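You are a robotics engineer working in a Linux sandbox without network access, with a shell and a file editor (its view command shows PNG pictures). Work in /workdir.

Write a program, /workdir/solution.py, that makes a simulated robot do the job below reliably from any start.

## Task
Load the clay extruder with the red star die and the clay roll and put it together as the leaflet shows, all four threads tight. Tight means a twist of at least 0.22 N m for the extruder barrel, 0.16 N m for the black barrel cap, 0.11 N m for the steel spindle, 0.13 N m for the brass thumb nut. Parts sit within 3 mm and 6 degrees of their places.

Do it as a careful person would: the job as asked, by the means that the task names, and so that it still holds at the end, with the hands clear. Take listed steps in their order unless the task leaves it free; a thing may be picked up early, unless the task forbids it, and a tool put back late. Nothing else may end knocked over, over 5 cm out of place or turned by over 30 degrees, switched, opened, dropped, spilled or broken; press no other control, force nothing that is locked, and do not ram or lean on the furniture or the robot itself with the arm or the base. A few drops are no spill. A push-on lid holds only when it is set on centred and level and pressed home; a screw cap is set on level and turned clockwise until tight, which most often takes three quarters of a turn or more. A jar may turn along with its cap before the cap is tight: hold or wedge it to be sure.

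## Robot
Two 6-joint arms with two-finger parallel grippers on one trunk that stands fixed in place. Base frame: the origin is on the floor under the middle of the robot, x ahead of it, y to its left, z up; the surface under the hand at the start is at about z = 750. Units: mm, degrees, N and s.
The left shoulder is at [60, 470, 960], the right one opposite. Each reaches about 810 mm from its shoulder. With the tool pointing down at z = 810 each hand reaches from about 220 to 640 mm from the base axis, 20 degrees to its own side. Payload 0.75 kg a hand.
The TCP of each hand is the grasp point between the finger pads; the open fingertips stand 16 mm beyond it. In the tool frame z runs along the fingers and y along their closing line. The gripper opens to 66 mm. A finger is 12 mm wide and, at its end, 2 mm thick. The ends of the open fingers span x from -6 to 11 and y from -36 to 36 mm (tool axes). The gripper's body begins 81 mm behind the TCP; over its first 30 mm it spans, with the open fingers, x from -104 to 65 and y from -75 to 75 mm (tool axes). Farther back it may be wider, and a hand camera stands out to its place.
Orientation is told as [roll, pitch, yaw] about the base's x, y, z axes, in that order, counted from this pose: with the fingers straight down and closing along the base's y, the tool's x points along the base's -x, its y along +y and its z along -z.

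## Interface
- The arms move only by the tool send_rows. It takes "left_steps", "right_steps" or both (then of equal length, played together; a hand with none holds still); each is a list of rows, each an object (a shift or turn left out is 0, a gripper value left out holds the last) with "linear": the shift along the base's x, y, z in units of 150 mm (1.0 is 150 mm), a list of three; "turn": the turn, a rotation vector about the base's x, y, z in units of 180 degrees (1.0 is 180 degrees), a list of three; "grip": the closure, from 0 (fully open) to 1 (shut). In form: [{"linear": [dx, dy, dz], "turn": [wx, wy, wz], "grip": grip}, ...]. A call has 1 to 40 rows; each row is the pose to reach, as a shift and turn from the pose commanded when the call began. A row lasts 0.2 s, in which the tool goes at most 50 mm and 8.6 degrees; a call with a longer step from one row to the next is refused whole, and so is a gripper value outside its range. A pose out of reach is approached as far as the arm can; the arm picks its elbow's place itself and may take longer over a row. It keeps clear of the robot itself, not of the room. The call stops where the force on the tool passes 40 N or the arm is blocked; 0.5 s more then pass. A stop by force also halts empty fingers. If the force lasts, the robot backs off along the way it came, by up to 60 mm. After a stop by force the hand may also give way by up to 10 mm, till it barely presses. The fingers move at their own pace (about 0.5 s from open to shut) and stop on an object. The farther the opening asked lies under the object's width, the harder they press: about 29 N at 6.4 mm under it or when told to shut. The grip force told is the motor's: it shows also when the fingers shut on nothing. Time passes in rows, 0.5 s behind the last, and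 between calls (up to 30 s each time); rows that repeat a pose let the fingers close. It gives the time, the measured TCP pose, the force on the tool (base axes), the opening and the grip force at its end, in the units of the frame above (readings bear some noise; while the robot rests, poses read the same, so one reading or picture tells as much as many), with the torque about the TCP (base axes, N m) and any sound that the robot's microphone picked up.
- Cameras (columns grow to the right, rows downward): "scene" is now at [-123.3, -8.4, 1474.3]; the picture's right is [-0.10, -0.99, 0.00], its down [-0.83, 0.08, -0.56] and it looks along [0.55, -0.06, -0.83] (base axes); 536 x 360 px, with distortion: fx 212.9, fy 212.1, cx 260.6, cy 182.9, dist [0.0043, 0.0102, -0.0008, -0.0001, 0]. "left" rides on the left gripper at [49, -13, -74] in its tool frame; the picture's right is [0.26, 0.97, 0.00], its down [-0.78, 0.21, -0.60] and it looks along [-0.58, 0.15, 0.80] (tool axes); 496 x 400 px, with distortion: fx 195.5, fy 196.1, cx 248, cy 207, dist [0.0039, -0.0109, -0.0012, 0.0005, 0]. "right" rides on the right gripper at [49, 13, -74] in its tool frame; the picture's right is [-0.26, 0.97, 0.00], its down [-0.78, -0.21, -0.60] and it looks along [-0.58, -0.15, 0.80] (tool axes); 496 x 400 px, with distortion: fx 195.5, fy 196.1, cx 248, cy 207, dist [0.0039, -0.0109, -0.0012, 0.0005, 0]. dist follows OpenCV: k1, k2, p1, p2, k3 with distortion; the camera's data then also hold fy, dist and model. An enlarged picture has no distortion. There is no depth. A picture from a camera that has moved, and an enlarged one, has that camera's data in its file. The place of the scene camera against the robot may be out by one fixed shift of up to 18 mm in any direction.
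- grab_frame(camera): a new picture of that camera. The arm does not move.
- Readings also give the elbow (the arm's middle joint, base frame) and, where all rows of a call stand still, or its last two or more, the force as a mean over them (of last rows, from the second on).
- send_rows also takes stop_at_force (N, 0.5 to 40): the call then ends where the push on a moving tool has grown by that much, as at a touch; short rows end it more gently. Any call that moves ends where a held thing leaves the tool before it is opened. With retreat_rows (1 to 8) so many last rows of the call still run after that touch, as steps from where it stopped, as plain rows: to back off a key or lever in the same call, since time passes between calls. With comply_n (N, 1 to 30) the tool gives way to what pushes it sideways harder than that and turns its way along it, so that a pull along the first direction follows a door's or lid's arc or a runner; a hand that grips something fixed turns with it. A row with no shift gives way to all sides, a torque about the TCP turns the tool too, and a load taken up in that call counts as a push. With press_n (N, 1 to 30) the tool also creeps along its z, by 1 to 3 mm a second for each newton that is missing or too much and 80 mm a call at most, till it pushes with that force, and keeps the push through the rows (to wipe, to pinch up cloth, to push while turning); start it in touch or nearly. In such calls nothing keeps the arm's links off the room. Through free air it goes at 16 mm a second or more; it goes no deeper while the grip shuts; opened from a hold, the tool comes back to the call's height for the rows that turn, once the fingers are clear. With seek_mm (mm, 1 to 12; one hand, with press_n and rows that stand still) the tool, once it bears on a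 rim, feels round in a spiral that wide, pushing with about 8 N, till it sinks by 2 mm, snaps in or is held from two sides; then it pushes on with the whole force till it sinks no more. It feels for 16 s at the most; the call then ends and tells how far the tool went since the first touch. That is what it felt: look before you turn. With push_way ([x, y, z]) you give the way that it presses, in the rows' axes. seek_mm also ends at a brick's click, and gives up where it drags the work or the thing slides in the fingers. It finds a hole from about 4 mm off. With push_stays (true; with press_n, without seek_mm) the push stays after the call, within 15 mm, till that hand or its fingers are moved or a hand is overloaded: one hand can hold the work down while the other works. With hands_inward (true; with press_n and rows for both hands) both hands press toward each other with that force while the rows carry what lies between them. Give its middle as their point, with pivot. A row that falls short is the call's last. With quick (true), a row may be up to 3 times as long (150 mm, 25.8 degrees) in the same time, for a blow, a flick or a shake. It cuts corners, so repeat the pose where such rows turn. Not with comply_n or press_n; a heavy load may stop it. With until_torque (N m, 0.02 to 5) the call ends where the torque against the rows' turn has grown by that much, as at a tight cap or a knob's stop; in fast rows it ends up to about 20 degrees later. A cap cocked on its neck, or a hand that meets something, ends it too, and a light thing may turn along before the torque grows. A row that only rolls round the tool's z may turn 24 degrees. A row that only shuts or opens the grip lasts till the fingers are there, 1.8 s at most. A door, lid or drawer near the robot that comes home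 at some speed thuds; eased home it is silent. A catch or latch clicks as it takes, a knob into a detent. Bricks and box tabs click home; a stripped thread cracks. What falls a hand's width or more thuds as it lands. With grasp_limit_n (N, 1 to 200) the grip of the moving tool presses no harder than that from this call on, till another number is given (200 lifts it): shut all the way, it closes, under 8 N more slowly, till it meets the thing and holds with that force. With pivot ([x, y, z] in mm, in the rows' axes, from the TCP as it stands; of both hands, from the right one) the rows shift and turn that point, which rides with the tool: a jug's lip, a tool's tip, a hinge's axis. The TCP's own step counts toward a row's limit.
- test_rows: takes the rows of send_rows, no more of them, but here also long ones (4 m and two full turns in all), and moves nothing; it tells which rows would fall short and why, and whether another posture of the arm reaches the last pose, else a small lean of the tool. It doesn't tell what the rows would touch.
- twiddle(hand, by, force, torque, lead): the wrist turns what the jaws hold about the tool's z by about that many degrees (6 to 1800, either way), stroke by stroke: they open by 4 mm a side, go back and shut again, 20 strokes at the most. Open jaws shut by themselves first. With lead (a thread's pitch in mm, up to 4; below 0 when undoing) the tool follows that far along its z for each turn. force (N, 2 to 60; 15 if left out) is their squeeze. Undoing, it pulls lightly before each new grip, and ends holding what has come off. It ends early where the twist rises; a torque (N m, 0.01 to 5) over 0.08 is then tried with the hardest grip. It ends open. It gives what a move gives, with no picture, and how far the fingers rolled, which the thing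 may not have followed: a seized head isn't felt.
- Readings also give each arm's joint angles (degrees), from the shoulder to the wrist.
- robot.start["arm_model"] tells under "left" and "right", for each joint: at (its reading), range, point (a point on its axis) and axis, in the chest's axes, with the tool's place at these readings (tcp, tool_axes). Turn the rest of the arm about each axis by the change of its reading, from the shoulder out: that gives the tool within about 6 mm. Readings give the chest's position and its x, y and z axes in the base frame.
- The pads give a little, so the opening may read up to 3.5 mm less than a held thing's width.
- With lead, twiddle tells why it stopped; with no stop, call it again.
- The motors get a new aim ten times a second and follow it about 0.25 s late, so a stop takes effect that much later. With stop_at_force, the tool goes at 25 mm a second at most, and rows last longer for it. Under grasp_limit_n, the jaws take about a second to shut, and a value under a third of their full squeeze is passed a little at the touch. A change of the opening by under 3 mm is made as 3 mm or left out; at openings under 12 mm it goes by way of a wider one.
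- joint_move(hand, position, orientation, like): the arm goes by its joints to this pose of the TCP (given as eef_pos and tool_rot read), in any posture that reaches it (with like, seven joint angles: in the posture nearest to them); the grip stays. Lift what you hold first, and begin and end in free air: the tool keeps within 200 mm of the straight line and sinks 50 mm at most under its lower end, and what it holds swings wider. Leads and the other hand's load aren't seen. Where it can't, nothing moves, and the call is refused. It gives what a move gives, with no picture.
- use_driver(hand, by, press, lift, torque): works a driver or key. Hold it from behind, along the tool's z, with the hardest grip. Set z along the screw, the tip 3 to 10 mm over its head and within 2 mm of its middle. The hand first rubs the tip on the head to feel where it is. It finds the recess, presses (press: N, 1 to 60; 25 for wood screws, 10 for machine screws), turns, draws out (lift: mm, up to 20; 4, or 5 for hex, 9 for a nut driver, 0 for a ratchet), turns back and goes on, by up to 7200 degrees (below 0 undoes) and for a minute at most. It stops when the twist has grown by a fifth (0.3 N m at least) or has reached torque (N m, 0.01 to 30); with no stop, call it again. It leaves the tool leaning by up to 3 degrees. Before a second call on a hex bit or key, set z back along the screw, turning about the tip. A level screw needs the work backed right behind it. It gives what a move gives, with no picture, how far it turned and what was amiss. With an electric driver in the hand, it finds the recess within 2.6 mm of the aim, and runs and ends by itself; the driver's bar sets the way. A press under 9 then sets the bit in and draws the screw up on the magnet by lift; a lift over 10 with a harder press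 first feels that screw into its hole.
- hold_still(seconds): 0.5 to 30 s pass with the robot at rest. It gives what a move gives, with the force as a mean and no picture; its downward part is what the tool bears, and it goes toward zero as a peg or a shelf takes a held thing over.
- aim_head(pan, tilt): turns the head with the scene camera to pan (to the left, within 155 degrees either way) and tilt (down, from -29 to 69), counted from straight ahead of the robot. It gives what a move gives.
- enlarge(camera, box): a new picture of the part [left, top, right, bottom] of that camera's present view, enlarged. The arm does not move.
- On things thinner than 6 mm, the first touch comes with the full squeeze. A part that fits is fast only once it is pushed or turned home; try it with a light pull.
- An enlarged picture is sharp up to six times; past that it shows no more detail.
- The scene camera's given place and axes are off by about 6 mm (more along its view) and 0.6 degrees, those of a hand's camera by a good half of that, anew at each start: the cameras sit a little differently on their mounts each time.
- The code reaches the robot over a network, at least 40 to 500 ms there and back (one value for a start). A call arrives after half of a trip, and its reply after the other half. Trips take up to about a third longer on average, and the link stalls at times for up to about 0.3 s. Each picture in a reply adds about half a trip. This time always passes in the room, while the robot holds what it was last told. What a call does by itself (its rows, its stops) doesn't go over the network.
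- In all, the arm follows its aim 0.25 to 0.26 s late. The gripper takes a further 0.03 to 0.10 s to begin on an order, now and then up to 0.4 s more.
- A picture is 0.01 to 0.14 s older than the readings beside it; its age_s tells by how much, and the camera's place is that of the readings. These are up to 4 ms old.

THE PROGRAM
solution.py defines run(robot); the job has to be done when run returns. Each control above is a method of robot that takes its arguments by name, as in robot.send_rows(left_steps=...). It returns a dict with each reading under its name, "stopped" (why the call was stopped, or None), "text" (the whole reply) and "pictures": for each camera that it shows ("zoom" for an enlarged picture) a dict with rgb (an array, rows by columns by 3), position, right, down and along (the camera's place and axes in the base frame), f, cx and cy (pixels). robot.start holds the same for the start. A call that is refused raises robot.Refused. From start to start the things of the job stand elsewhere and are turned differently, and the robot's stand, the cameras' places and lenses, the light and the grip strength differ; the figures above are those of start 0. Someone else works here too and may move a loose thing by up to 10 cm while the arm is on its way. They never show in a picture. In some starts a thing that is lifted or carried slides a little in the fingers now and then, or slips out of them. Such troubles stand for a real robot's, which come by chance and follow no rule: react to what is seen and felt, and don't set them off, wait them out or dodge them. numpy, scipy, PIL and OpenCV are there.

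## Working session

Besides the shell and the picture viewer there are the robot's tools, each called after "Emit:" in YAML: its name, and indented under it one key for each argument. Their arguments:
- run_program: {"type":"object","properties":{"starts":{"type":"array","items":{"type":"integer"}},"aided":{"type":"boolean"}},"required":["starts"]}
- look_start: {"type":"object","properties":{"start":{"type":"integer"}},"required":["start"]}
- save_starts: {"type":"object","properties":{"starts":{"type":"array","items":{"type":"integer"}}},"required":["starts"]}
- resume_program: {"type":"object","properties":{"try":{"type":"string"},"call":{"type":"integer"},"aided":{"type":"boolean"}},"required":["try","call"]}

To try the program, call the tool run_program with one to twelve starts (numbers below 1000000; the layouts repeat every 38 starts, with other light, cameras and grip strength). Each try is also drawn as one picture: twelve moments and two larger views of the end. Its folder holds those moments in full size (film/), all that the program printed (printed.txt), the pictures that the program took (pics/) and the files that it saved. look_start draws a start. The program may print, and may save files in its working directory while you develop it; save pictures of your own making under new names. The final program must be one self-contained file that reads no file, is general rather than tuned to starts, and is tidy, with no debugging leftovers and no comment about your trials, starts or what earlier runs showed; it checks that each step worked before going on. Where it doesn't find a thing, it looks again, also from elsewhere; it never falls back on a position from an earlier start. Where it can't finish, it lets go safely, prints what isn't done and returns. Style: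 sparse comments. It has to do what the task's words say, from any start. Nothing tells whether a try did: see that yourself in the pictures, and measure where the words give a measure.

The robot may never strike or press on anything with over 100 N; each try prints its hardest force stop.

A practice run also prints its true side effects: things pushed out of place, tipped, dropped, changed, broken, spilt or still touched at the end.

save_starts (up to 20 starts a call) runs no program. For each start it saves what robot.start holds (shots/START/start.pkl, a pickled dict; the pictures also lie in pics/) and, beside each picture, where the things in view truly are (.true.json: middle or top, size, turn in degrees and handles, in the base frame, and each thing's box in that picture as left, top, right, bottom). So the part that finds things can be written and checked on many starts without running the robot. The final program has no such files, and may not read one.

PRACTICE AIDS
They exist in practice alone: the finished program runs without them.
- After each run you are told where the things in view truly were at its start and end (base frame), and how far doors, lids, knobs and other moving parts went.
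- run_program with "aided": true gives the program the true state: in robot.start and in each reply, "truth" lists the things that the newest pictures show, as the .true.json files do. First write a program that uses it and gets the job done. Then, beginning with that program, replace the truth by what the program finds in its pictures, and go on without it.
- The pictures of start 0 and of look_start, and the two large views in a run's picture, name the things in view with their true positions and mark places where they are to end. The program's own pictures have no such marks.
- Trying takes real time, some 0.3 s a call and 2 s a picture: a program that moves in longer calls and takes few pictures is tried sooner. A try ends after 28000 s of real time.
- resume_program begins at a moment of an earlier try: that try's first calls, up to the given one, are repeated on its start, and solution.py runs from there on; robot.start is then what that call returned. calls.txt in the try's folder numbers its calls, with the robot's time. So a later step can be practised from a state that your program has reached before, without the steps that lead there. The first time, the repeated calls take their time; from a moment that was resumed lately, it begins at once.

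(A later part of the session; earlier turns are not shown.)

```bash
cd /workdir/dev; cat src/30_shapes.py src/40_parts.py src/50_room.py
```

```text
# ---------------------------------------------------------------- shapes and their edges in pictures

def circle(radius, z, count=None, x=0.0):
    count = count or int(np.clip(radius * 2.4, 16, 48))
    a = np.linspace(0, 2 * np.pi, count, endpoint=False)
    step = 2 * np.pi * radius / count
    return np.c_[x + radius * np.cos(a), radius * np.sin(a), np.full(count, z), -step * np.sin(a), step * np.cos(a), 0 * a]


def segment(a, b, step=3.0):
    a, b = np.array(a, float), np.array(b, float)
    count = int(np.clip(norm(b - a) / step, 4, 20))
    return np.c_[a + np.outer((np.arange(count) + 0.5) / count, b - a), np.tile((b - a) / count, (count, 1))]


def rectangle(x0, x1, y0, y1, z):
    corners = [(x0, y0, z), (x1, y0, z), (x1, y1, z), (x0, y1, z)]
    return np.concatenate([segment(corners[k - 1], corners[k]) for k in range(4)])


class Solid:
    """A union of convex pieces, each given by its corner points."""

    def __init__(self, pieces):
        self.pieces = [np.array(piece, float) for piece in pieces]
        planes = [np.unique(ConvexHull(piece).equations.round(5), axis=0) for piece in self.pieces]
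        self.starts = np.cumsum([0] + [len(p) for p in planes[:-1]])
        self.planes = np.concatenate(planes)
        self.corners = np.concatenate(self.pieces)
        self.middle = (self.corners.min(0) + self.corners.max(0)) / 2
        self.radius = norm(self.corners - self.middle).max()

    def gap(self, points):
        """A lower bound of each point's distance; negative inside."""
        heights = points @ self.planes[:, :3].T + self.planes[:, 3]
        return np.maximum.reduceat(heights, self.starts, axis=-1).min(-1)

    def hides(self, points, eye, grow=-0.15):
        near, far = (p @ self.planes[:, :3].T + self.planes[:, 3] - grow for p in (points, eye))
        cut = near / np.where(near == far, 1e-9, near - far)
        enter = np.maximum.reduceat(np.where(near > 0, np.where(far > 0, 2, cut), 0), self.starts, axis=-1)
        leave = np.minimum.reduceat(np.where(far > 0, cut, 1), self.starts, axis=-1)
        return (enter < leave).any(-1)


def drum_corners(radius, low, high, x=0.0):
    return np.r_[circle(radius, low, 20, x), circle(radius, high, 20, x)][:, :3]


def block_corners(*limits):
    return np.array(list(itertools.product(limits[:2], limits[2:4], limits[4:])), float)


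class Shape(Solid):
    """Drums (radius, low, high, x) and blocks (x0, x1, y0, y1, z0, z1), with further edges drawn on them."""

    def __init__(self, drums=(), blocks=(), marks=(), rims=True):
        self.drums = [tuple(drum) + (0.0,) * (4 - len(drum)) for drum in drums]
        super().__init__([drum_corners(*drum) for drum in self.drums] + [block_corners(*b) for b in blocks])
        edges = list(marks)
        for radius, low, high, x in self.drums if rims else ():
            edges += [circle(radius, low, x=x), circle(radius, high, x=x)]
        for x0, x1, y0, y1, z0, z1 in blocks if rims else ():
            edges += [rectangle(x0, x1, y0, y1, z0), rectangle(x0, x1, y0, y1, z1)]
            edges += [segment((x, y, z0), (x, y, z1)) for x in (x0, x1) for y in (y0, y1)]
        self.edges = np.concatenate(edges)
        self.skin = self.spread_points(0.8)

    def spread_points(self, inset, step=4.0):
        """Points just under the surface."""
        low, high = self.corners.min(0), self.corners.max(0)
        step = max(step, self.radius / 11)
        axes = [np.linspace(a + inset, b - inset, int((b - a) / step) + 2) for a, b in zip(low, high)]
        points = np.stack(np.meshgrid(*axes), -1).reshape(-1, 3)
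        gap = self.gap(points)
        return points[(gap < -inset / 2) & (gap > -step)]

    def outline(self, eye):
        """The edge points that can be seen from there, with their directions."""
        edges = [self.edges]
        for radius, low, high, x in self.drums:
            d = eye[:2] - [x, 0]
            if norm(d) > radius + 1:
                for a in np.arctan2(d[1], d[0]) + np.array([-1, 1]) * np.arccos(radius / norm(d)):
                    foot = [x + radius * np.cos(a), radius * np.sin(a)]
                    edges.append(segment(foot + [low], foot + [high]))
        edges = np.concatenate(edges)
        return edges[~self.hides(edges[:, :3], eye)]


def in_sight(view, points, screens):
    """Which points are in the picture and not behind one of the screens, each a solid and its pose."""
    free = (view.margin(view.project(points)) > 3) & ((points - view.eye) @ view.pose[:3, 2] > 5)
    for solid, T in screens:
        if free.any():
            back = inv(T)
            free[free] = ~solid.hides(carry(back, points[free]), carry(back, view.eye), grow=0.8)
    return free


def drawn(shape, T, view, screens=()):
    """Visible edge points in the shape's frame, their pixels, the edges' normals there and their shares of the whole."""
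    edges = shape.outline(carry(inv(T), view.eye))
    edges = edges[in_sight(view, carry(T, edges[:, :3]), screens)]
    uv = view.project(carry(T, edges[:, :3]))
    along = view.project(carry(T, edges[:, :3] + 0.02 * edges[:, 3:])) - uv
    return edges[:, :3], uv, unit(along)[:, ::-1] * [1, -1], norm(along) / max(norm(along).sum(), 1e-9)


def pixels_per_mm(view, points):
    return view.focal[0] / np.maximum((points - view.eye) @ view.pose[:3, 2], 10)


def shading(view):
    """Brightness and colour channels in which a step of 1 is a clear edge."""
    if not hasattr(view, "shading"):
        log = np.log(cv2.GaussianBlur(view.rgb.astype(np.float32), (0, 0), 0.7) + 25)
        view.shading = np.dstack([5 * log.mean(2), 9 * (log[..., 0] - log[..., 1]), 7 * (log[..., 1] - log[..., 2])])
    return view.shading


def nearest_edges(view, uv, normals, reach):
    """Offset along each normal to the likeliest edge, and that edge's strength between 0 and 1."""
    offsets = np.arange(-np.ceil(reach) - 5, np.ceil(reach) + 5.1, 0.5)
    line = uv[:, None] + normals[:, None] * offsets[:, None]
    aside = 1.5 * normals[:, None, ::-1] * [1, -1]
    profile = sum(view.sample(line + k * aside, shading(view)) for k in (-1, 0, 1)) / 3
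    sharp, soft = (gaussian_filter1d(profile, s, axis=1, order=1, mode="nearest") for s in (1.4, 7.0))
    step = norm(sharp - 0.7 * soft) * 9
    middle, before, after = step[:, 1:-1], step[:, :-2], step[:, 2:]
    strength = middle / (middle + 0.5) * ((middle >= before) & (middle >= after)) * (np.abs(offsets[1:-1]) <= reach)
    best = (strength * np.exp(-0.7 * (offsets[1:-1] / reach) ** 2)).argmax(1)
    b, m, a, s = (v[np.arange(len(uv)), best] for v in (before, middle, after, strength))
    return offsets[1:-1][best] + 0.25 * np.clip((b - a) / np.minimum(b - 2 * m + a, -1e-6), -1, 1), s


def fit_shape(shape, T, view, screens, spread, reaches, axes=np.eye(3)):
    """Fits a pose to edges; spread holds the prior's turns and shifts along the axes.

    Gives the share of the visible edges that the picture bears out, also in the worst direction, and the pose."""
    prior, basis = T, np.kron(np.eye(2), axes)
    H = basis / np.square(spread) @ basis.T
    for reach in reaches:
        points, uv, normals, shares = drawn(shape, T, view, screens)
        if len(points) < 8:
            return 0.0, T
        scales = pixels_per_mm(view, carry(T, points))
        scale = min(np.median(scales), 6.0)
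        zoom, pixels = np.maximum(scales / scale, 0.8), max(reach * scale, 1.5)
        offset, strength = nearest_edges(view, uv, normals * zoom[:, None], pixels)
        target, noise = np.sum(uv * normals, 1) + offset * zoom, pixels * zoom / 3
        for _ in range(4):
            centre, world = carry(T, shape.middle), carry(T, points)
            uv = view.project(world)
            slope = np.stack([np.sum((view.project(world + 0.1 * d) - uv) * normals, 1) for d in np.eye(3)], 1) * 10
            J, r = np.c_[np.cross(world - centre, slope) * np.pi / 180, slope], target - np.sum(uv * normals, 1)
            weighted = J * (strength / (1 + (r / noise) ** 2) ** 2 / (2 * noise) ** 2)[:, None]
            back = np.r_[turn_between(T, prior), carry(prior, shape.middle) - centre]
            x = np.linalg.solve(H + weighted.T @ J, H @ back + weighted.T @ r)
            T = nudged(T, x[3:], x[:3], centre)
    hits = np.minimum(1.6 * strength, 1) * (np.abs(r) < 2.2 * noise)
    borne, every, few = (normals.T * hits * shares) @ normals, (normals.T * shares) @ normals, np.eye(2) / len(hits)
    worst = np.linalg.eigvals(np.linalg.solve(every + few, borne + hits @ shares * few)).real.min()
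    return (hits @ shares + worst) / 2, T


def pooled(field, stride, pad):
    size = (stride + 1) | 1
    field = cv2.GaussianBlur(cv2.dilate(field, np.ones((size, size), np.uint8)), (0, 0), 0.4 * stride)
    return np.pad(field[::stride, ::stride], pad)


def edge_fields(view):
    """Edge strength in eight directions."""
    if not hasattr(view, "fields"):
        sharp = 0.6 * (shading(view) - 0.7 * cv2.GaussianBlur(shading(view), (0, 0), 3.5))
        gx, gy = cv2.Sobel(sharp, -1, 1, 0), cv2.Sobel(sharp, -1, 0, 1)
        xx, xy, yy = ((a * b).sum(2) for a, b in ((gx, gx), (gx, gy), (gy, gy)))
        step, angle = np.sqrt(xx + yy), np.arctan2(2 * xy, xx - yy)
        strength = step ** 2 / (step ** 2 + 0.16) * (step > 0.75 * cv2.dilate(step, np.ones((5, 5), np.uint8)))
        view.fields = [(strength * np.maximum(np.cos(angle - k * np.pi / 4), 0) ** 3).astype(np.float32)
                       for k in range(8)]
    return view.fields


def search(shape, poses, view, screens, span, step, paint=None, across=UP):
    """Slides each pose's outline over the picture. Gives (score, pose moved square to `across`), best first."""
    scale = pixels_per_mm(view, carry(poses[0], shape.middle))
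    stride = max(int(round(step * scale)), 1)
    cells = int(span * scale / stride) + 1
    fields = [pooled(field, stride, cells + 1) for field in edge_fields(view)]
    fields = [field - 0.7 * cv2.blur(field, (13, 13)) for field in fields]
    if paint is not None:
        fields.append(np.pad(cv2.blur(paint, (stride, stride))[::stride, ::stride], cells + 1))
    windows = np.lib.stride_tricks.sliding_window_view(np.array(fields), (2 * cells + 1,) * 2, axis=(1, 2))

    def around(layers, uv):
        column, row = np.round(uv / stride).astype(int).T + 1
        return windows[layers, row, column]

    found = []
    for T in poses:
        _, uv, normals, shares = drawn(shape, T, view, screens)
        if len(uv) < 12:
            continue
        ways = np.round(np.arctan2(normals[:, 1], normals[:, 0]) * 8 / np.pi).astype(int) % 8
        score = np.tensordot(shares, around(ways, uv), 1)
        if paint is not None:
            skin = carry(T, shape.skin[::len(shape.skin) // 90 + 1])
            score = score + 0.4 * around(8, np.clip(view.project(skin), 0, view.size - 1)).mean(0)
        moved = (np.array(np.unravel_index(score.argmax(), score.shape))[::-1] - cells) * stride
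        middle = carry(T, shape.middle)
        ray = view.ray(view.project(middle) + moved)
        found.append((score.max(), pose(view.eye + ray * ((middle - view.eye) @ across) / (ray @ across) - middle) @ T))
    return sorted(found, key=lambda pair: -pair[0])


# ---------------------------------------------------------------- the parts, each with z up as assembled

class Grip:
    """The fingers close along the part's y, on its point (x, 0, height), and their tips reach beyond that point."""

    def __init__(self, width, height, reach, pitch, x=0.0, cost=0.0):
        self.width, self.pitch, self.cost = width, pitch, cost
        self.opening = min(Arm.OPEN, width + 16)
        self.kind = None
        self.tool = (shift(x, 0, height) @ spin(1, pitch) @ TOOL_DOWN
                     @ shift(-2.5 * abs(np.sin(np.radians(pitch))), 0, reach - FINGER_TIP))

    def measured(self, tool, place):
        """This grip as it has come out."""
        grip = copy.copy(self)
        grip.tool = inv(place) @ tool
        return grip

    def fits(self, width):
        return abs(width - self.width + 1.2) < 2.8


class Kind:
    def __init__(self, name, shape, colour, rests, grips=(), period=0, squeeze=200.0):
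        self.name, self.shape, self.colour, self.grips = name, shape, colour, grips
        self.period, self.squeeze = period, squeeze
        self.rests = [self.resting(tilt) for tilt in rests]
        self.turns = spin(2, np.arange(0, 360, period or 15))
        for grip in grips:
            grip.kind = self

    def resting(self, tilt):
        T = spin(1, tilt) @ pose(-self.shape.middle)
        return shift(z=-carry(T, self.shape.corners)[:, 2].min()) @ T


def grips(width, height, reach, pitches, cost=0.0, x=0.0, best=0):
    """A fan of grips; leaning ones sit higher, so that the fingertips stay level."""
    return [Grip(width, height + 3 * abs(np.sin(np.radians(2 * pitch))), reach, pitch, x,
                 cost + abs(abs(pitch) - best) / 30) for pitch in pitches]


FINGER_TIP = 16.0
FROM_ABOVE = (0, -15, 15, -28, 28, -40, -52)
LEANING = (-28, -40, -52)
ACROSS = (-90, 90, -75, 75, -60, 60, -105, 105, -120, 120)
SLANTING = (-45, 45, -135, 135)
FROM_BELOW = (180, 160, -160, 135, -135)

STAND = Kind("stand", Shape(
    [(20, 60, 74), (7, 12, 50, 49), (7, 12, 50, -49)],
    [(-79.5, 79.5, -59.5, 59.5, 0, 12), (-59.5, 59.5, -27.7, 27.7, 50, 60), (29, 33, -40, 40, 12, 16),
     (-33, -29, -40, 40, 12, 16), (-33, 33, 43, 47, 12, 21)],
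    [circle(11.7, 74), circle(10.2, 72.5)]), "green", [0], grips(56, 53, 9, FROM_ABOVE), 180)
DIE = Kind("red star die", Shape([(18.6, 8, 18), (9.6, 0, 8)]), "red", [0, 180, 90, 42],
           grips(37, 12.5, 5, FROM_ABOVE) + grips(37, 13, 7, ACROSS + FROM_BELOW, 2, best=90))
BARREL = Kind("barrel", Shape([(26, 0, 26), (18, 26, 92)], marks=[circle(20.9, 0), circle(15, 92)]), "grey",
              [97, 0, 180], grips(36, 50, 10, ACROSS, best=80) + grips(36, 72, 10, ACROSS, 0.7, best=80)
              + grips(36, 78, 10, FROM_ABOVE, 0.5) + grips(36, 66, 5, SLANTING + (-90, 90), 3, best=90))
CLAY = Kind("clay roll", Shape([(13.9, 2, 54), (12, 0, 56)], marks=[circle(12, 0), circle(12, 56)], rims=False),
            "clay", [0, 90], grips(28, 48, 6, FROM_ABOVE) + grips(28, 38, 8, ACROSS, 1, best=75), squeeze=4.0)
PISTON = Kind("piston", Shape([(14.5, 0, 12), (7, 12, 24)]), "brass", [0, 90, 112, 180],
              grips(14, 18.5, 5, FROM_ABOVE) + grips(29, 7, 7, ACROSS + FROM_BELOW, 2, best=90))
CAP = Kind("barrel cap", Shape([(23.9, 0, 33), (10.9, 33, 40)], marks=[circle(6.8, 40), circle(18.8, 0)]), "black",
           [0, 90, 180], grips(48, 22, 9, FROM_ABOVE) + grips(48, 18, 10, ACROSS + FROM_BELOW, 2, best=90))
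SPINDLE = Kind("spindle", Shape([(4.5, 0, 37), (14.9, 37, 49), (5.6, 49, 59), (2.9, 59, 72)]), "grey", [90, -90],
               grips(30, 43, 8, ACROSS + SLANTING, best=75) + grips(9, 27, 4, (-90, 90, -65, 65), 4, best=90))
HANDLE = Kind("handle bar", Shape(blocks=[(-54.7, 54.7, -10.7, 10.7, 0, 12)], marks=[rectangle(-5.3, 5.3, -5.3, 5.3, 12)]),
              "orange", [0], [grip for pitches, cost, x in (
                  ((0, -15, 15, 28, 34), 0, 0), ((-28,), 1, 0), ((28, 34), 1.5, -18), ((34,), 3, -32), ((-40,), 4, -18),
                  ((-40, -52), 6, -32), ((-52,), 9, -42)) for grip in grips(22, 7, 5, pitches, cost, x)], 180)
NUT = Kind("thumb nut", Shape([(13.2, 0, 13)], marks=[circle(3.2, 13), circle(3.2, 0)]), "brass", [0, 90],
           grips(27, 7.5, 5, FROM_ABOVE) + grips(27, 6.5, 7, ACROSS, 2, best=90))
SLIDE = Kind("catch slide", Shape(blocks=[(-54.8, 54.8, -26.8, 26.8, 0, 15.5)], marks=[rectangle(-51.5, 51.5, -23.5, 23.5, 16)]),
             "white", [0], grips(54, 10.5, 5, LEANING, x=-46) + grips(54, 9, 5, FROM_ABOVE), 180)
BLUE_DIE = Kind("blue die", DIE.shape, "blue", [0])
YELLOW_DIE = Kind("yellow die", DIE.shape, "yellow", [0])
LOOKALIKES = {PISTON: NUT, NUT: PISTON}
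LOOSE = (SLIDE, HANDLE, BLUE_DIE, YELLOW_DIE, DIE, CLAY, CAP, BARREL, NUT, PISTON, SPINDLE)


# ---------------------------------------------------------------- what is in the way

def loft(near, far):
    """Corners between two rectangles, each (x0, x1, y0, y1, z)."""
    return np.array([[(x, y, r[4]) for x in r[:2] for y in r[2:4]] for r in (near, far)], float).reshape(8, 3)


def lattice(corners, step):
    """Points over the faces of a loft."""
    box = corners.reshape(2, 2, 2, 3)
    counts = [int(norm(np.diff(box, axis=k)).max() / step) + 2 for k in range(3)]
    t = np.stack(np.meshgrid(*(np.linspace(0, 1, n) for n in counts)), -1).reshape(-1, 3)
    t = t[((t == 0) | (t == 1)).any(1)]
    a, b, c = (np.c_[1 - t[:, k], t[:, k]] for k in range(3))
    return np.einsum("ni,nj,nk,ijkd->nd", a, b, c, box)


FINGER_LOFTS = [loft((-3.5, 8.5, 0, 2, 16), (-13, 23, 0, 14, -44)), loft((-13, 23, 0, 14, -44), (-19, 42, 0, 25, -81))]
BODY_LOFTS = [loft((-30, 35, -75, 75, -81), (-30, 35, -75, 75, -125)), loft((-104, -30, -30, 30, -81), (-104, -30, -30, 30, -145)),
              loft((35, 66, -35, 35, -66), (35, 70, -35, 35, -115)), loft((-40, 40, -42, 42, -125), (-35, 35, -35, 35, -235))]
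FINGERS = [Solid([corners * [1, side, 1] for corners in FINGER_LOFTS]) for side in (1, -1)]
BODY = Solid(BODY_LOFTS)
FINGER_POINTS = np.r_[lattice(FINGER_LOFTS[0], 9), lattice(FINGER_LOFTS[1], 20)]
BODY_POINTS = np.concatenate([lattice(corners, 30) for corners in BODY_LOFTS])
FOREARM_SOLID = Solid([block_corners(-32, 32, -32, 32, -30, FOREARM)])
PLATFORM = Solid([block_corners(-360, 126, -700, 700, -360, -123)])
LEAFLET_FOOT = Shape(blocks=[(0, 2, -210, 210, 0, 45)], rims=False, marks=[
    segment((0, -210, 0), (0, 210, 0)), segment((0, -210, 0), (0, -210, 45)), segment((0, 210, 0), (0, 210, 45))])
LEAFLET = Solid([loft((-6, 200, -218, 218, 0), (122, 200, -218, 218, 272))])


def finger_screens(tool, width):
    return [(finger, tool @ shift(y=side * width / 2)) for finger, side in zip(FINGERS, (1, -1))]


def hand_points(width):
    """Points over the gripper in the tool frame, and the room that each needs."""
    finger = FINGER_POINTS + [0, width / 2, 0]
    points = np.r_[finger, finger * [1, -1, 1], BODY_POINTS]
    return points, np.minimum(0.08 * (FINGER_TIP - points[:, 2]), 10)


class Room:
    """The furniture and the places of the things."""

    def __init__(self, frame, arms):
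        self.frame, self.arms = frame, arms
        self.ground = [(Solid([block_corners(-200, 900, -900, 900, -90, TABLE_Z - BOARD_Z)]), frame),
                       (Solid([block_corners(-160, 160, -400, 400, -20, 0)]), frame)]
        self.fixed = [(Solid([drum_corners(13, 0, 16)]), frame @ shift(100, -260))]
        self.places = {}

    def floor(self, points):
        on_board = (np.abs(carry(inv(self.frame), points)[..., :2]) < BOARD_HALF).all(-1)
        return np.where(on_board, BOARD_Z, TABLE_Z)

    def over_edge(self, point, within):
        """The way off the board, if its edge is that near."""
        local = carry(inv(self.frame), point)[:2]
        beyond = np.abs(local) - BOARD_HALF
        axis = beyond.argmax()
        return np.sign(local[axis]) * self.frame[:3, axis] if abs(beyond[axis]) < within else None

    def things(self, but=()):
        return [(kind.shape, T) for kind, T in self.places.items() if kind not in but]

    def obstacles(self, arm, but=(), parked=False):
        left, right = (carry(each.base(), shoulder(each.side)) for each in self.arms)
        platform = pose((left + right) / 2, (0, 0, heading(left - right) - 90))
        solids = self.ground + self.fixed + self.things(but) + [(PLATFORM, platform)]
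        for other in self.arms:
            if other is not arm and not parked:
                solids += finger_screens(other.tool, other.width) + [(BODY, other.tool)]
                solids.append((FOREARM_SOLID, other.base() @ links(other.side, other.joints)[1]))
        return solids

    @staticmethod
    def gaps(points, needs, solids, most=30.0):
        """The least room to spare for each set of points."""
        spare = np.full(points.shape[:-1], most)
        for solid, T in solids:
            local = carry(inv(T), points)
            near = ((local > solid.corners.min(0) - most) & (local < solid.corners.max(0) + most)).all(-1)
            if near.any():
                spare[near] = np.minimum(spare[near], solid.gap(local[near]))
        return (spare - needs).min(-1)

    def arm_gaps(self, arm, q, width, solids, load=None):
        _, elbow, wrist, tool = (arm.base() @ T for T in links(arm.side, np.atleast_2d(q)))
        points, needs = hand_points(width)
        if load is not None:
            points, needs = np.r_[points, load], np.r_[needs, np.zeros(len(load))]
        points = np.einsum("nij,pj->npi", tool[:, :3, :3], points) + tool[:, None, :3, 3]
        forearm = np.stack([wrist[:, :3, 3] * (1 - t) + elbow[:, :3, 3] * t for t in (0.2, 0.4, 0.6)], 1)
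        return np.minimum(self.gaps(points, needs, solids), self.gaps(forearm, 30.0, solids, 60.0))

    def passable(self, arm, a, b, ends, margin):
        """Whether the arm can swing from a to b; it may pass closer to things near the ends of its whole way."""
        q = np.r_[ends, np.linspace(a, b, int(np.max(np.abs(b - a) / [1.5, 1.5, 1.5, 4, 4, 7])) + 2)]
        gaps, where = self.arm_gaps(arm, q, arm.width, self.obstacles(arm), arm.load()), forward(arm.side, q)[:, :3, 3]
        wanted = np.minimum(*(gaps[k] - 1.5 + margin / 140 * norm(where - where[k]) for k in (0, 1)))
        return (gaps >= np.minimum(wanted, margin)).all()

    def route(self, arm, goal):
        """Postures by which the arm gets there without touching anything."""
        ends = np.array([arm.joints, goal])
        if self.passable(arm, *ends, ends, 14):
            return [goal]
        stops = np.array([q for end in (*ends, ends.mean(0)) for q in self.postures_above(arm, end)])
        stops = np.concatenate([stops, arm.trail[-6:]] + [np.c_[stops[:, :3], np.tile(end[3:], (len(stops), 1))] for end in ends])
        stops = np.r_[ends, np.unique(stops[within_limits(stops) & (np.abs(stops[:, 4]) > 5)], axis=0)]
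        gaps = self.arm_gaps(arm, stops, arm.width, self.obstacles(arm), arm.load())
        for margin in (14, 6):
            free = stops[gaps >= min(gaps[:2].min(), margin)]
            way = shortest_way(np.abs(free[:, None] - free) @ [3, 3, 3, 1, 1, 0.5] + 40,
                               lambda a, b: self.passable(arm, free[a], free[b], ends, margin))
            if way:
                return free[way]
        raise Trouble(f"no free way for the {arm.name} arm")

    @staticmethod
    def postures_above(arm, q):
        tool = arm.tool_at(q)
        back = unit((shoulder(arm.side) - tool[:3, 3]) * [1, 1, 0])
        for lift in (8, 18, 32):
            yield q - [0, lift, 0, 0, 0, 0]
        for up, away, aside in ((50, 0, 0), (50, 60, 0), (120, 30, 0), (130, 130, 0), (230, 80, 0), (40, 40, 80), (40, 40, -80)):
            yield arm.posture_near(nudged(tool, up * UP + away * back + aside * np.cross(UP, back)), q)
        yield np.r_[q[0], arm.home[1:]]


def shortest_way(lengths, passable):
    """The nodes that lead from node 0 to node 1; an edge is tested only when it is needed."""
    checked = set()
    for _ in range(500):
        distances, nexts = dijkstra(lengths, indices=1, return_predecessors=True)
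        if np.isinf(distances[0]):
            break
        way = [0]
        while way[-1] != 1:
            way.append(nexts[way[-1]])
        for a, b in zip(way, way[1:]):
            if (a, b) not in checked and not passable(a, b):
                lengths[a, b] = lengths[b, a] = np.inf
                break
            checked.add((a, b))
        else:
            return way[1:]
    return None


def within_limits(q, margin=3.0):
    with np.errstate(invalid="ignore"):
        return ((q > JOINT_LOW + margin) & (q < JOINT_HIGH - margin)).all(-1)
```

```bash
cd /workdir/dev; cat src/60_survey.py; sed -n 1,215p src/70_hands.py
```

```text
# ---------------------------------------------------------------- finding the things with the scene camera

def paints(rgb, wood):
    light, red, yellow = (a - b for a, b in zip(tones(cv2.GaussianBlur(rgb, (0, 0), 0.7)), tones(wood)))
    neutral = (yellow < -0.12) & (red > -0.26) & (red < 0.05)
    brass = (yellow > 0.18) & (red < 0.6 * yellow) | (red < -0.1) & (red > -0.33) & (yellow > 0) & (light > 0.1)
    masks = {"green": (red < -0.4) & (yellow > -0.25),
             "red": (red > 0.1) & (yellow < -0.2),
             "clay": (red > 0.13) & (yellow > -0.22) & (yellow < 0.1),
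             "orange": (red > 0.12) & (yellow > 0.06) & (red > 0.6 * yellow),
             "brass": brass,
             "yellow": brass | (red < -0.09) & (red > -0.36) & (yellow > -0.14) & (light > -0.5),
             "black": (light < -0.45) & (yellow < -0.05) & (red > -0.27) & (red < 0.05) & (rgb.max(2) > 0),
             "white": neutral & (light > -0.05) | (rgb.min(2) > 225),
             "paper": (yellow < -0.08) & (red > -0.24) & (light > -0.4),
             "grey": neutral & (light > -1.1),
             "blue": yellow < -0.6}
    return {name: mask.astype(np.float32) for name, mask in masks.items()}


def footprint(view, solid, T, grow=0):
    mask = np.zeros(view.size[::-1], np.uint8)
    for piece in solid.pieces:
        uv = np.clip(view.project(carry(T, piece)), -9999, 9999)
        cv2.fillConvexPoly(mask, cv2.convexHull(uv.round().astype(np.int32)), 1)
    return cv2.dilate(mask, np.ones((2 * grow + 1,) * 2, np.uint8)) > 0


def top_view(tiles, frame, low=(-260, -680), high=(400, 680)):
    """The tiles joined into one view straight down, at a pixel a millimetre on the board."""
    eye, axes = carry(inv(frame), tiles[0].eye), frame[:3, :3].T
    view = View({"rgb": np.zeros((high[0] - low[0], high[1] - low[1], 3), np.uint8), "f": eye[2],
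                 "cx": high[1] - eye[1], "cy": high[0] - eye[0], "position": tiles[0].eye,
                 "right": -axes[1], "down": -axes[0], "along": -axes[2]})
    y, x = np.meshgrid(high[1] - np.arange(view.size[0]), high[0] - np.arange(view.size[1]))
    grid, best = carry(frame, np.stack([x, y, 0 * x], -1)), np.zeros(x.shape)
    for tile in tiles:
        uv = tile.project(grid)
        better = tile.margin(uv) > best
        view.rgb[better], best[better] = tile.sample(uv)[better], tile.margin(uv)[better]
    return view


class Survey:
    """Finds things by colour and outline in one view."""

    def __init__(self, room, view, wood):
        self.room, self.view = room, view
        self.paints = paints(view.rgb, wood)
        self.screens = []
        v, u = np.indices(view.size[::-1])
        rays = np.dstack([(np.dstack([u, v]) - view.centre) / view.focal, np.ones(u.shape)]) @ view.pose[:3, :3].T
        ground = carry(inv(room.frame), view.eye + rays * (TABLE_Z - view.eye[2]) / np.minimum(rays[..., 2:], -0.01))
        self.open = (erode(view.rgb.max(2) > 0, 9) & (ground[..., 0] > -200) & (ground[..., 0] < 390)
                     & (np.abs(ground[..., 1]) < np.minimum(650, 630 + ground[..., 0])))
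        for solid, T in room.fixed:
            self.explain(solid, T)

    def explain(self, solid, T):
        self.screens.append((solid, T))
        self.open &= ~footprint(self.view, solid, T, 3)
        covered = footprint(self.view, solid, T, 1)
        for paint in self.paints.values():
            paint[covered] = 0

    def find_leaflet(self):
        lean = spin(1, 26)
        poses = [self.room.frame @ pose((225, 0, TABLE_Z - BOARD_Z), (0, 0, yaw)) @ lean for yaw in np.arange(-14, 14.1, 1)]
        found = search(LEAFLET_FOOT, poses, self.view, (), 90, 2, self.paints["paper"])
        place = found[0][1] @ inv(lean)
        self.room.fixed.append((LEAFLET, place))
        self.explain(LEAFLET, place)

    def grounded(self, shape, T):
        """Slides the pose along the line of sight till it rests."""
        ray = carry(T, shape.middle) - self.view.eye
        moves = np.outer(np.arange(-40, 80, 0.5), ray / ray[2])
        points = carry(T, np.r_[shape.edges[::2, :3], shape.corners]) + moves[:, None]
        return pose(moves[(points[..., 2] > self.room.floor(points) - 0.3).all(1).argmax()]) @ T

    def guesses(self, kind, spot, rests):
        upright = [abs(rest[2, 2]) > 0.99 and not kind.period for rest in rests]
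        turns = [spin(2, yaw) @ rest for rest, plain in zip(rests, upright)
                 for yaw in ([0] if plain else np.arange(0, 360 if kind is STAND else kind.period or 360, 6))]
        poses = [pose(spot - carry(T, kind.shape.middle)) @ T for T in turns]
        outward = self.room.over_edge(spot, min(kind.shape.radius, 30))
        if outward is not None and kind is not STAND:
            tipped = [T for T in poses if abs(T[2, 2]) > 0.99 and not kind.period]
            poses += [nudged(T, turn=np.cross(UP, outward) * tilt, about=spot) for T in tipped for tilt in (-10, 15, 30, 45)]
        return poses

    def judge(self, kind, T):
        """Refines a guess; gives how well the picture bears it out, and the pose."""
        shape = kind.shape
        tilt = 0.2 if self.room.over_edge(carry(T, shape.middle), shape.radius / 1.5) is None else 8
        T = self.grounded(shape, T)
        support, T = fit_shape(shape, T, self.view, self.screens, (tilt, tilt, 6, 5, 5, 0.3), (4, 2.5, 1.6))
        T = self.grounded(shape, T) if kind is not STAND else T
        skin = carry(T, shape.skin)
        free = in_sight(self.view, skin, self.screens)
        if free.mean() < 0.25:
            return 0.0, T
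        colour = self.view.sample(self.view.project(skin[free])[None], self.paints[kind.colour]).mean()
        body, halo = footprint(self.view, shape, T, 2), footprint(self.view, shape, T, 6)
        spill = self.paints[kind.colour][halo & ~body].mean()
        return support * (0.3 + 0.7 * min(1.3 * colour, 1)) * (1 - spill) * min(free.mean() + 0.4, 1), T

    def spots(self, kind, count):
        """Middles of clusters of edges, those of the right colour first."""
        size = int(1.4 * kind.shape.radius * pixels_per_mm(self.view, self.room.frame[:3, 3])) | 1
        ways = [cv2.blur(field * (field > 0.3) * self.open, (size, size)) for field in edge_fields(self.view)]
        rounded = sum(ways) - np.abs(sum(way * np.exp(0.25j * np.pi * k) for k, way in enumerate(ways))) / 0.8
        paint = self.paints[kind.colour]
        paint = np.maximum(cv2.blur(paint * self.open, (size, size)) - cv2.blur(paint, (3 * size, size)), 0)
        density = cv2.GaussianBlur(np.sqrt(np.maximum(rounded + 0.2 * sum(ways), 0)) * (paint + 0.06), (0, 0), size / 6)
        for _ in range(count):
            _, peak, _, uv = cv2.minMaxLoc(density)
            if peak < 0.003:
                break
            cv2.circle(density, uv, size, 0, -1)
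            ray = self.view.ray(np.array(uv))
            yield self.view.eye + ray * (BOARD_Z + kind.rests[0][2, 3] + (kind.rests[0] @ np.r_[kind.shape.middle, 0])[2]
                                         - self.view.eye[2]) / ray[2]

    def find(self, kind, last=None):
        """(score, pose); the place where the thing was last seen has the benefit of the doubt."""
        best = (0.0, None) if last is None else self.judge(kind, last)
        if best[0] > 0.55:
            return best[0] + 0.25, best[1]
        for rests in (kind.rests[:1], kind.rests[1:]):
            for spot in self.spots(kind, 6) if rests and best[0] < 0.7 else ():
                found = search(kind.shape, self.guesses(kind, spot, rests), self.view, (), 10 + kind.shape.radius / 3, 2,
                               self.paints[kind.colour])
                best = max([best] + [self.judge(kind, T) for _, T in found[:6 if kind is STAND else 3]], key=first)
                if best[0] > 0.85:
                    break
        return best

    def find_all(self, kinds, least):
        """Places of these things; the clearest are settled first, so that no spot is taken twice."""
        places = {}
        for wanted in (0.65, least):
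            found = {kind: self.find(kind, self.room.places.get(kind)) for kind in kinds if kind not in places}
            while found and max(map(first, found.values())) > wanted:
                kind = max(found, key=lambda kind: found[kind][0])
                note("survey", kind, *found[kind])
                places[kind] = found.pop(kind)[1]
                self.explain(kind.shape, places[kind])
                covered = footprint(self.view, kind.shape, places[kind])
                for other, (_, T) in list(found.items()):
                    if T is not None and (covered & footprint(self.view, other.shape, T)).any():
                        found[other] = self.find(other, T)
        return places


# ---------------------------------------------------------------- looking, reaching and gripping

RETREATS = ((20, 45, 0), (35, 30, 0), (45, 0, 0), (5, 50, 0), (25, 15, 0), (0, 30, 0), (15, 0, 0))
LIFTS = ((50, 0, 0), (45, 20, 0), (30, 0, 0), (25, 35, 0), (12, 0, 100))


def awkwardness(q):
    """What a posture costs; infinite where the arm cannot hold it."""
    with np.errstate(invalid="ignore", divide="ignore"):
        cost = (np.abs(q[..., 3]) / 120 + np.abs(q[..., 5]) / 240 + 25 / np.abs(q[..., 4]) + 20 / (q[..., 2] - 12)
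                + 0.12 * np.maximum(38 - q[..., 2], 0) + 2 * ~within_limits(q, 9))
        return np.where(within_limits(q) & (np.abs(q[..., 4]) > 7) & (q[..., 2] > 17), cost, np.inf)


def nearest_turn(tools, T):
    return tools[np.einsum("nij,ij->n", tools[:, :3, :3], T[:3, :3]).argmax()]


def raised_by(tools, height, back=0.0):
    """Tool poses drawn back along the fingers and lifted within the plane between them."""
    closing = tools[..., :3, 1]
    moved = tools.copy()
    moved[..., :3, 3] += height * unit(UP - closing * closing[..., 2:]) - back * tools[..., :3, 2]
    return moved


class Stance:
    """Tool poses that an arm can take one after the other, with the postures for them."""

    def __init__(self, arm, grip, cost, tools, joints):
        self.arm, self.grip, self.cost, self.tools, self.joints = arm, grip, cost, tools, joints


class Hands:
    """What both arms do with the things in the room."""

    def __init__(self, robot):
        self.link = Link(robot)
        self.head = Head(self.link)
        self.arms = Arm(self.link, "left"), Arm(self.link, "right")
        self.board = self.room = self.taken = self.perched = None
        self.built = []

    # ------------------------------------------------------------ getting ready

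    def get_ready(self):
        retrying(self.start, (50, 56, 44, 50))

    def start(self, tilt):
        for arm in self.arms:
            if self.room is None:
                arm.swing(arm.home)
            else:
                self.park(arm)
        self.link.call("aim_head", pan=0, tilt=tilt)
        self.head.correction = np.eye(4)
        self.board = Board(self.head)
        self.room, self.built = Room(self.board.frame, self.arms), []
        self.survey(self.board.tiles)
        for arm in self.arms:
            self.calibrate(arm)
            self.park(arm)

    def over_board(self, arm, reach, swing, z, tilt=0, lean=0, roll=0):
        """Takes the hand over the board if it can get there."""
        swing += (arm.side * -self.board.frame[1, 3]) / 12
        out = pose(shoulder(arm.side) * [1, 1, 0], (0, 0, -arm.side * swing))
        tool = out @ shift(reach, 0, z) @ spin(1, tilt) @ spin(0, arm.side * lean) @ TOOL_DOWN @ spin(2, arm.side * roll)
        q = np.clip(arm.postures(tool)[0], JOINT_LOW + 8, JOINT_HIGH - 8)
        free = np.isfinite(q).all() and self.room.arm_gaps(arm, q, arm.width, self.room.obstacles(arm))[0] > 14
        if free:
            self.go(arm, q)
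            arm.rest()
        return free

    def calibrate(self, arm):
        """The hand's camera finds itself over the board from many postures."""
        arm.sightings = []
        for lookout in ((400, 35, 950, 0, 0, 0), (480, 50, 940, -25, 0, 70), (430, 25, 930, 10, 15, -80),
                        (500, 45, 960, 0, -15, 150), (620, 55, 940, -40, 0, -150), (520, 30, 920, -15, 25, 30),
                        (450, 55, 930, -10, -25, -40), (500, 45, 915, 0, 0, -130), (600, 50, 930, -40, -10, 110),
                        (560, 45, 950, -55, 0, 175), (540, 35, 940, -35, 0, 0), (470, 45, 950, -20, 10, -10)):
            if self.over_board(arm, *lookout):
                found = self.board.locate(arm.wide(), len(arm.sightings) < 3)
                note("cal", arm.name, None if found is None else np.r_[turn_between(arm.camera_now(), found[0]), found[0][:3, 3] - arm.camera_now()[:3, 3]])
                if found is not None:
                    arm.learn(*found)
        if len(arm.sightings) < 5:
            raise Trouble(f"the {arm.name} camera cannot find itself over the board")

    # ------------------------------------------------------------ finding things

    def surveyor(self, tiles):
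        view = top_view(tiles, self.board.frame)
        return Survey(self.room, view, self.board.colour(view))

    def move_assembly(self, change):
        for kind in self.built:
            self.room.places[kind] = change @ self.room.places[kind]

    def survey(self, tiles=None):
        """Finds the stand and the loose things with the scene camera."""
        if tiles is None:
            for arm in self.arms:
                self.park(arm)
            tiles = self.board.tiles_of(self.head)
        survey, places = self.surveyor(tiles), self.room.places
        if not self.built:
            survey.find_leaflet()
            score, stand = survey.find(STAND)
            note("survey", STAND, score, stand)
            if score < 0.4:
                raise Trouble("the stand is not to be seen")
            places[STAND], self.built = stand, [STAND]
        else:
            survey.screens += [(kind.shape, places[kind]) for kind in self.built[1:]]
            score, stand = survey.judge(STAND, places[STAND])
            del survey.screens[len(self.room.fixed):]
            if score < 0.45:
                score, stand = survey.find(STAND)
            note("survey", STAND, score, stand)
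            if score > 0.4:
                moved = inv(places[STAND]) @ stand
                self.move_assembly(places[STAND] @ shift(*moved[:2, 3]) @ spin(2, heading(moved[:, 0])) @ inv(places[STAND]))
        kept = {kind: T for kind, T in places.items() if kind in self.built or kind is self.perched}
        for kind, T in kept.items():
            survey.explain(kind.shape, T)
        self.room.places = {**kept, **survey.find_all([kind for kind in LOOSE if kind not in kept], 0.3)}
        return survey

    def seek(self, kind):
        """Looks for a thing all over the table, at last through the hands' cameras."""
        for camera, swing in [(self.head, None)] + list(itertools.product(self.arms, (25, 55))):
            if swing is not None:
                self.make_way(camera)
                if not self.over_board(camera, 350, swing, 1010):
                    continue
            survey = self.surveyor(self.board.tiles_of(camera, wide=True))
            for shape, T in self.room.things([kind]):
                survey.explain(shape, T)
            self.room.places.update(survey.find_all([kind], 0.4))
            if kind in self.room.places:
                return
        raise Trouble(f"the {kind.name} is nowhere to be seen")

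    def screens(self, arm, but=(), tool=None):
        tool = arm.tool if tool is None else tool
        solids = finger_screens(tool, arm.width) + self.room.things(but)
        if arm.held is not None and arm.held.kind not in but:
            solids.append((arm.held.kind.shape, tool @ inv(arm.held.tool)))
        return solids

    def look(self, arm, kind, guesses, span, spread, focus=None, in_hand=False):
        """Fits a thing in an enlarged picture of the hand's camera: (support, pose). The first guess is favoured."""
        shape = kind.shape
        points = np.concatenate([carry(T, shape.corners if focus is None else focus) for T in guesses])
        arm.rest()
        view = arm.close_up(np.concatenate([points + span * d for d in np.r_[np.eye(3)[:2], -np.eye(3)[:2]]]))
        if view is None:
            return 0.0, guesses[0]
        screens = self.screens(arm, [kind])
        across, axes = (view.pose[:3, 2], arm.tool[:3, :3]) if in_hand else (UP, np.eye(3))
        found = [T for _, T in search(shape, guesses, view, screens, span, 0.6, across=across)[:4]]

        def merit(fit):
            moved = norm(carry(fit[1], shape.middle) - carry(guesses[0], shape.middle))
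            return fit[0] - min(0.008 * (moved + norm(turn_between(guesses[0], fit[1]))), 0.1)

        return max([fit_shape(shape, T, view, screens, spread, (2.5, 1.5, 0.8, 0.4), axes) for T in found + guesses[:1]], key=merit)

    def viewpoint(self, arm, kind, focus, near):
        """Goes to a posture close to the given one from which the hand's camera sees that part of the thing."""
        T = self.room.places[kind]
        middle = carry(T, focus.mean(0))
        edges = kind.shape.edges[:, :3]
        edges = carry(T, edges[((edges >= focus.min(0)) & (edges <= focus.max(0))).all(1)][::3])
        facing = heading(arm.tool_at(near)[:3, 2] + 0.1 * unit(middle - shoulder(arm.side)))
        tools = []
        for turn, down, aside, low, distance in itertools.product(
                (0, -25, 25), (25, 40, 55), (0, -30, 30), (0, 15, 28), (105, 140, 190)):
            sight = spin(2, facing + turn)[:3, :3] @ spin(1, down)[:3, 0]
            level = spin(2, facing + turn + aside) @ spin(1, down - low - 53) @ TOOL_DOWN
            tools.append(pose(middle - sight * distance - level[:3, :3] @ arm.mount[:3, 3]) @ level)
        tools = np.array(tools)
        q = arm.postures(tools)
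        cost = awkwardness(q) + np.nan_to_num(np.abs(q - near) @ [2, 2, 2, 1, 1, 1]) / 100
        cost += norm(tools[:, :3, 3] - middle)[:, None] / 60
        solids, lens, best = self.room.obstacles(arm), copy.copy(arm.lens), (np.inf, None)
        for index in zip(*np.unravel_index(np.argsort(cost, axis=None), cost.shape)):
            if cost[index] >= best[0]:
                break
            tool = tools[index[0]]
            lens.pose = tool @ arm.mount
            if lens.margin(lens.project(middle)) < 45:
                continue
            total = cost[index] + 8 * (1 - in_sight(lens, edges, self.screens(arm, [kind], tool)).mean())
            if total < best[0] and self.room.arm_gaps(arm, q[index], arm.width, solids, arm.load())[0] > 8:
                total += 0 if self.room.passable(arm, near, q[index], [near, q[index]], 10) else 4
                best = min(best, (total, q[index]), key=first)
        if best[1] is None:
            raise Trouble(f"no place from which to look at the {kind.name}")
        arm.trail.append(near)
        self.go(arm, best[1])

    def sight(self, arm, kind):
        """Finds a loose thing anew with the hand's camera; tells whether it is where it was thought to be."""
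        place = self.room.places[kind]
        middle = carry(place, kind.shape.middle)
        upright = abs(place[2, 2]) > 0.7
        outward = self.room.over_edge(middle, kind.shape.radius + 5)
        guesses = [nudged(place, turn=(0, 0, yaw), about=middle)
                   for yaw in ((0,) if upright and not kind.period else (0, -3, 3, -6, 6, -10, 10))]
        if outward is not None and upright and not kind.period:
```

```bash
cd /workdir/dev; sed -n 216,400p src/70_hands.py
```

```text
            level = nudged(place, turn=turn_onto(place[:3, 2] * np.sign(place[2, 2]), UP), about=middle)
            guesses += [nudged(level, turn=np.cross(UP, outward) * tilt, about=middle) for tilt in range(-8, 50, 6)]
        flat = outward is None and kind is not self.perched
        tilt = 0.3 if flat and abs(place[2, 2]) > 0.99 else 5
        spread = (tilt, tilt, 4, 5, 5, 0.8 if flat else 3)
        support, seen = self.look(arm, kind, guesses, 12, spread)
        rival = LOOKALIKES.get(kind)
        if rival is not None and rival not in self.built:
            del self.room.places[kind]
            rival_support, rival_seen = self.look(arm, rival, guesses, 12, spread)
            if rival_support > max(support + 0.04, 0.6):
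                if rival in self.room.places:
                    self.room.places[kind] = self.room.places[rival]
                self.room.places[rival] = rival_seen
                raise Trouble(f"that is the {rival.name}, not the {kind.name}")
        if support < 0.45:
            self.room.places.pop(kind, None)
            self.perched = None
            raise Trouble(f"the {kind.name} is not where it was")
        self.room.places[kind] = seen
        return norm(carry(seen, kind.shape.middle) - middle) < 8 and angle_between(seen[:3, 2], place[:3, 2]) < 5

    # ------------------------------------------------------------ moving

    def stance(self, arm, grip, paths, solids, extra=0.0):
        """The best of these paths of tool poses, or None."""
        q = np.moveaxis(arm.postures(paths), 2, 1)
        cost = awkwardness(q).max(-1) + np.reshape(extra, (-1, 1))
        with np.errstate(invalid="ignore"):
            cost[~(np.abs(np.diff(q, axis=2)).max((2, 3)) < 55)] = np.inf
        best = None
        for index in zip(*np.unravel_index(np.argsort(cost, axis=None), cost.shape)):
            if cost[index] >= (np.inf if best is None else best.cost):
                break
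            gap = self.room.arm_gaps(arm, q[index], grip.opening, solids).min()
            total = cost[index] + 0.5 * max(3 - gap, 0) + 3 * max(-gap, 0)
            if gap > (-6 if grip is arm.held else -3) and (best is None or total < best.cost):
                best = Stance(arm, grip, total, paths[index[0]], q[index])
        return best

    def go(self, arm, q):
        for stop in self.room.route(arm, q):
            arm.trail.append(arm.joints)
            arm.swing(stop)

    def park(self, arm):
        if not arm.parked:
            self.go(arm, arm.home)

    def make_way(self, arm):
        for other in self.arms:
            if other is not arm:
                self.park(other)

    def back_off(self, arm, moves):
        """Draws the hand away by the freest of a few straight moves, each (up, back, level back)."""
        solids, tool, ways = self.room.obstacles(arm), arm.tool, []
        for rank, (height, back, level) in enumerate(moves):
            goal = nudged(raised_by(tool, height, back), -level * unit(tool[:3, 2] * [1, 1, 0]))
            try:
                path = np.array(arm.line_path(goal, arm.joints, 8))
            except Trouble:
                continue
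            gaps = self.room.arm_gaps(arm, path, arm.width, solids, arm.load())
            ways.append((rank / 2 - 2 * min(gaps.min(), 0) - min(gaps[-1], 6) + min(awkwardness(path).max(), 20) / 2, path))
        if ways:
            arm.follow(min(ways, key=first)[1])

    # ------------------------------------------------------------ taking and leaving

    def pickings(self, arm, grip, place):
        """How the arm can come to this grip on a thing at that place, or None."""
        kind = grip.kind
        tools = place @ kind.turns @ grip.tool
        paths = np.stack([raised_by(tools, 20, 40), raised_by(tools, 12), tools], 1)
        solids = self.room.obstacles(arm, [kind], parked=True) + [(kind.shape, place)]
        return self.stance(arm, grip, paths, solids, angle_between(tools[:, :3, 2], -UP) / 60)

    def pick(self, stance):
        arm, grip, kind = stance.arm, stance.grip, stance.grip.kind
        self.make_way(arm)
        arm.grip(grip.opening)
        self.go(arm, stance.joints[0])
        if not self.sight(arm, kind):
            stance = self.pickings(arm, grip, self.room.places[kind])
            if stance is None:
                raise Trouble(f"the {kind.name} needs another grip")
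            self.go(arm, stance.joints[0])
            self.sight(arm, kind)
        turns = spin(2, np.arange(0, 360, kind.period or 1))
        tool = nearest_turn(self.room.places[kind] @ turns @ grip.tool, stance.tools[-1])
        arm.line(raised_by(tool, 18))
        arm.settle(raised_by(tool, 12), 1.5)
        arm.line(raised_by(tool, 2), 5)
        arm.settle(tool, 1.2, upright=0.6)
        arm.grip(0, grasp_limit_n=kind.squeeze)
        note("shut", arm.width, arm.reading("gripper_force"))
        if not -6 < arm.width - grip.width < 2.5:
            raise Trouble(f"the fingers missed the {kind.name}")
        arm.held, self.taken, self.perched = grip.measured(arm.tool, tool @ inv(grip.tool)), stance, None
        del self.room.places[kind]
        self.lift(arm)
        self.check_hold(arm)

    def lift(self, arm):
        self.back_off(arm, LIFTS)
        note("lift", arm.strain())
        if np.abs(arm.strain()[:3]).max() > 2.8:
            self.let_go(arm, arm.held.opening)
            raise Trouble("what the hand took does not come free")

    def measure_hold(self, arm, angles=(0, -4, 4, -9, 9), span=5):
        """Sees how the thing sits in the fingers; tells whether it could."""
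        tool = arm.tool
        guesses = [nudged(arm.carried, turn=tool[:3, 1] * angle, about=tool[:3, 3]) for angle in angles]
        support, place = self.look(arm, arm.held.kind, guesses, span, (2.5, 5, 2.5, 2.5, 1.2, 2.5), in_hand=True)
        if support > 0.5:
            arm.held = arm.held.measured(arm.tool, place)
        return support > 0.5

    def check_hold(self, arm):
        arm.rest()
        if not (arm.held.fits(arm.width) and (self.measure_hold(arm) or self.measure_hold(arm, range(-60, 61, 5), 14))):
            raise Trouble(f"the {arm.held.kind.name} is not in the fingers as it should be")

    def let_go(self, arm, width):
        arm.relax()
        if arm.held is not None:
            self.room.places[arm.held.kind] = arm.carried
        arm.grip(width, grasp_limit_n=200)
        arm.held = None
        self.back_off(arm, RETREATS)

    def restings(self, kind):
        """(cost, pose) for the ways in which a thing can rest at free spots that are handy for both arms."""
        spots = carry(self.board.frame, plane_grid(BOARD_HALF - 35, 25.0, 12.0).reshape(-1, 3))
        room = self.room.gaps(spots[:, None], 0.0, self.room.fixed + self.room.things([kind]), 120.0) - kind.shape.radius
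        reach = np.maximum(*(norm((spots - shoulder(arm.side))[:, :2]) for arm in self.arms))
        cost = np.where(room > 5, reach - 3 * np.minimum(room, 45), np.inf)
        for _ in range(7):
            if np.isfinite(cost).any():
                spot = spots[cost.argmin()]
                cost[norm(spots - spot) < 60] = np.inf
                for rank, rest in enumerate(kind.rests):
                    for yaw in range(0, kind.period or 360, 30) if kind.period or abs(rest[2, 2]) < 0.99 else [0]:
                        yield 2.0 * rank, pose(spot - [0, 0, 12], (0, 0, yaw)) @ rest

    def put_down(self, stance):
        arm = stance.arm
        self.go(arm, arm.posture_near(nudged(stance.tools[-1], (0, 0, 35)), stance.joints[-1]))
        self.measure_hold(arm)
        turns = spin(2, np.arange(0, 360, arm.held.kind.period or 1))
        tool = nearest_turn(stance.tools[-1] @ inv(stance.grip.tool) @ turns @ arm.held.tool, stance.tools[-1])
        arm.line(nudged(tool, (0, 0, 12)), 8)
        arm.settle(nudged(tool, (0, 0, 8)), 2.0)
        for depth in (1.5, 2.5, 4):
            arm.line(nudged(tool, (0, 0, -depth)), 3)
            if arm.tool[2, 3] < tool[2, 3] + 1:
                break
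        self.let_go(arm, stance.grip.opening)

    def lay_aside(self, arm):
        self.lift(arm)
        ways = [(cost, self.pickings(arm, arm.held, place)) for cost, place in self.restings(arm.held.kind)]
        self.put_down(min([(cost + s.cost, s) for cost, s in ways if s], key=first, default=(0, self.taken))[1])

    def free_hands(self):
        """Puts down what is still held, unless it is stuck, and draws the hands back."""
        for arm in self.arms:
            for _ in range(2):
                if arm.held is not None:
                    arm.rest()
                    if arm.width < 4:
                        arm.held = None
                    else:
                        with contextlib.suppress(Trouble):
                            self.lay_aside(arm)
            if arm.held is not None or not arm.parked:
                self.let_go(arm, min(arm.width + 16, Arm.OPEN))
                self.park(arm)
```

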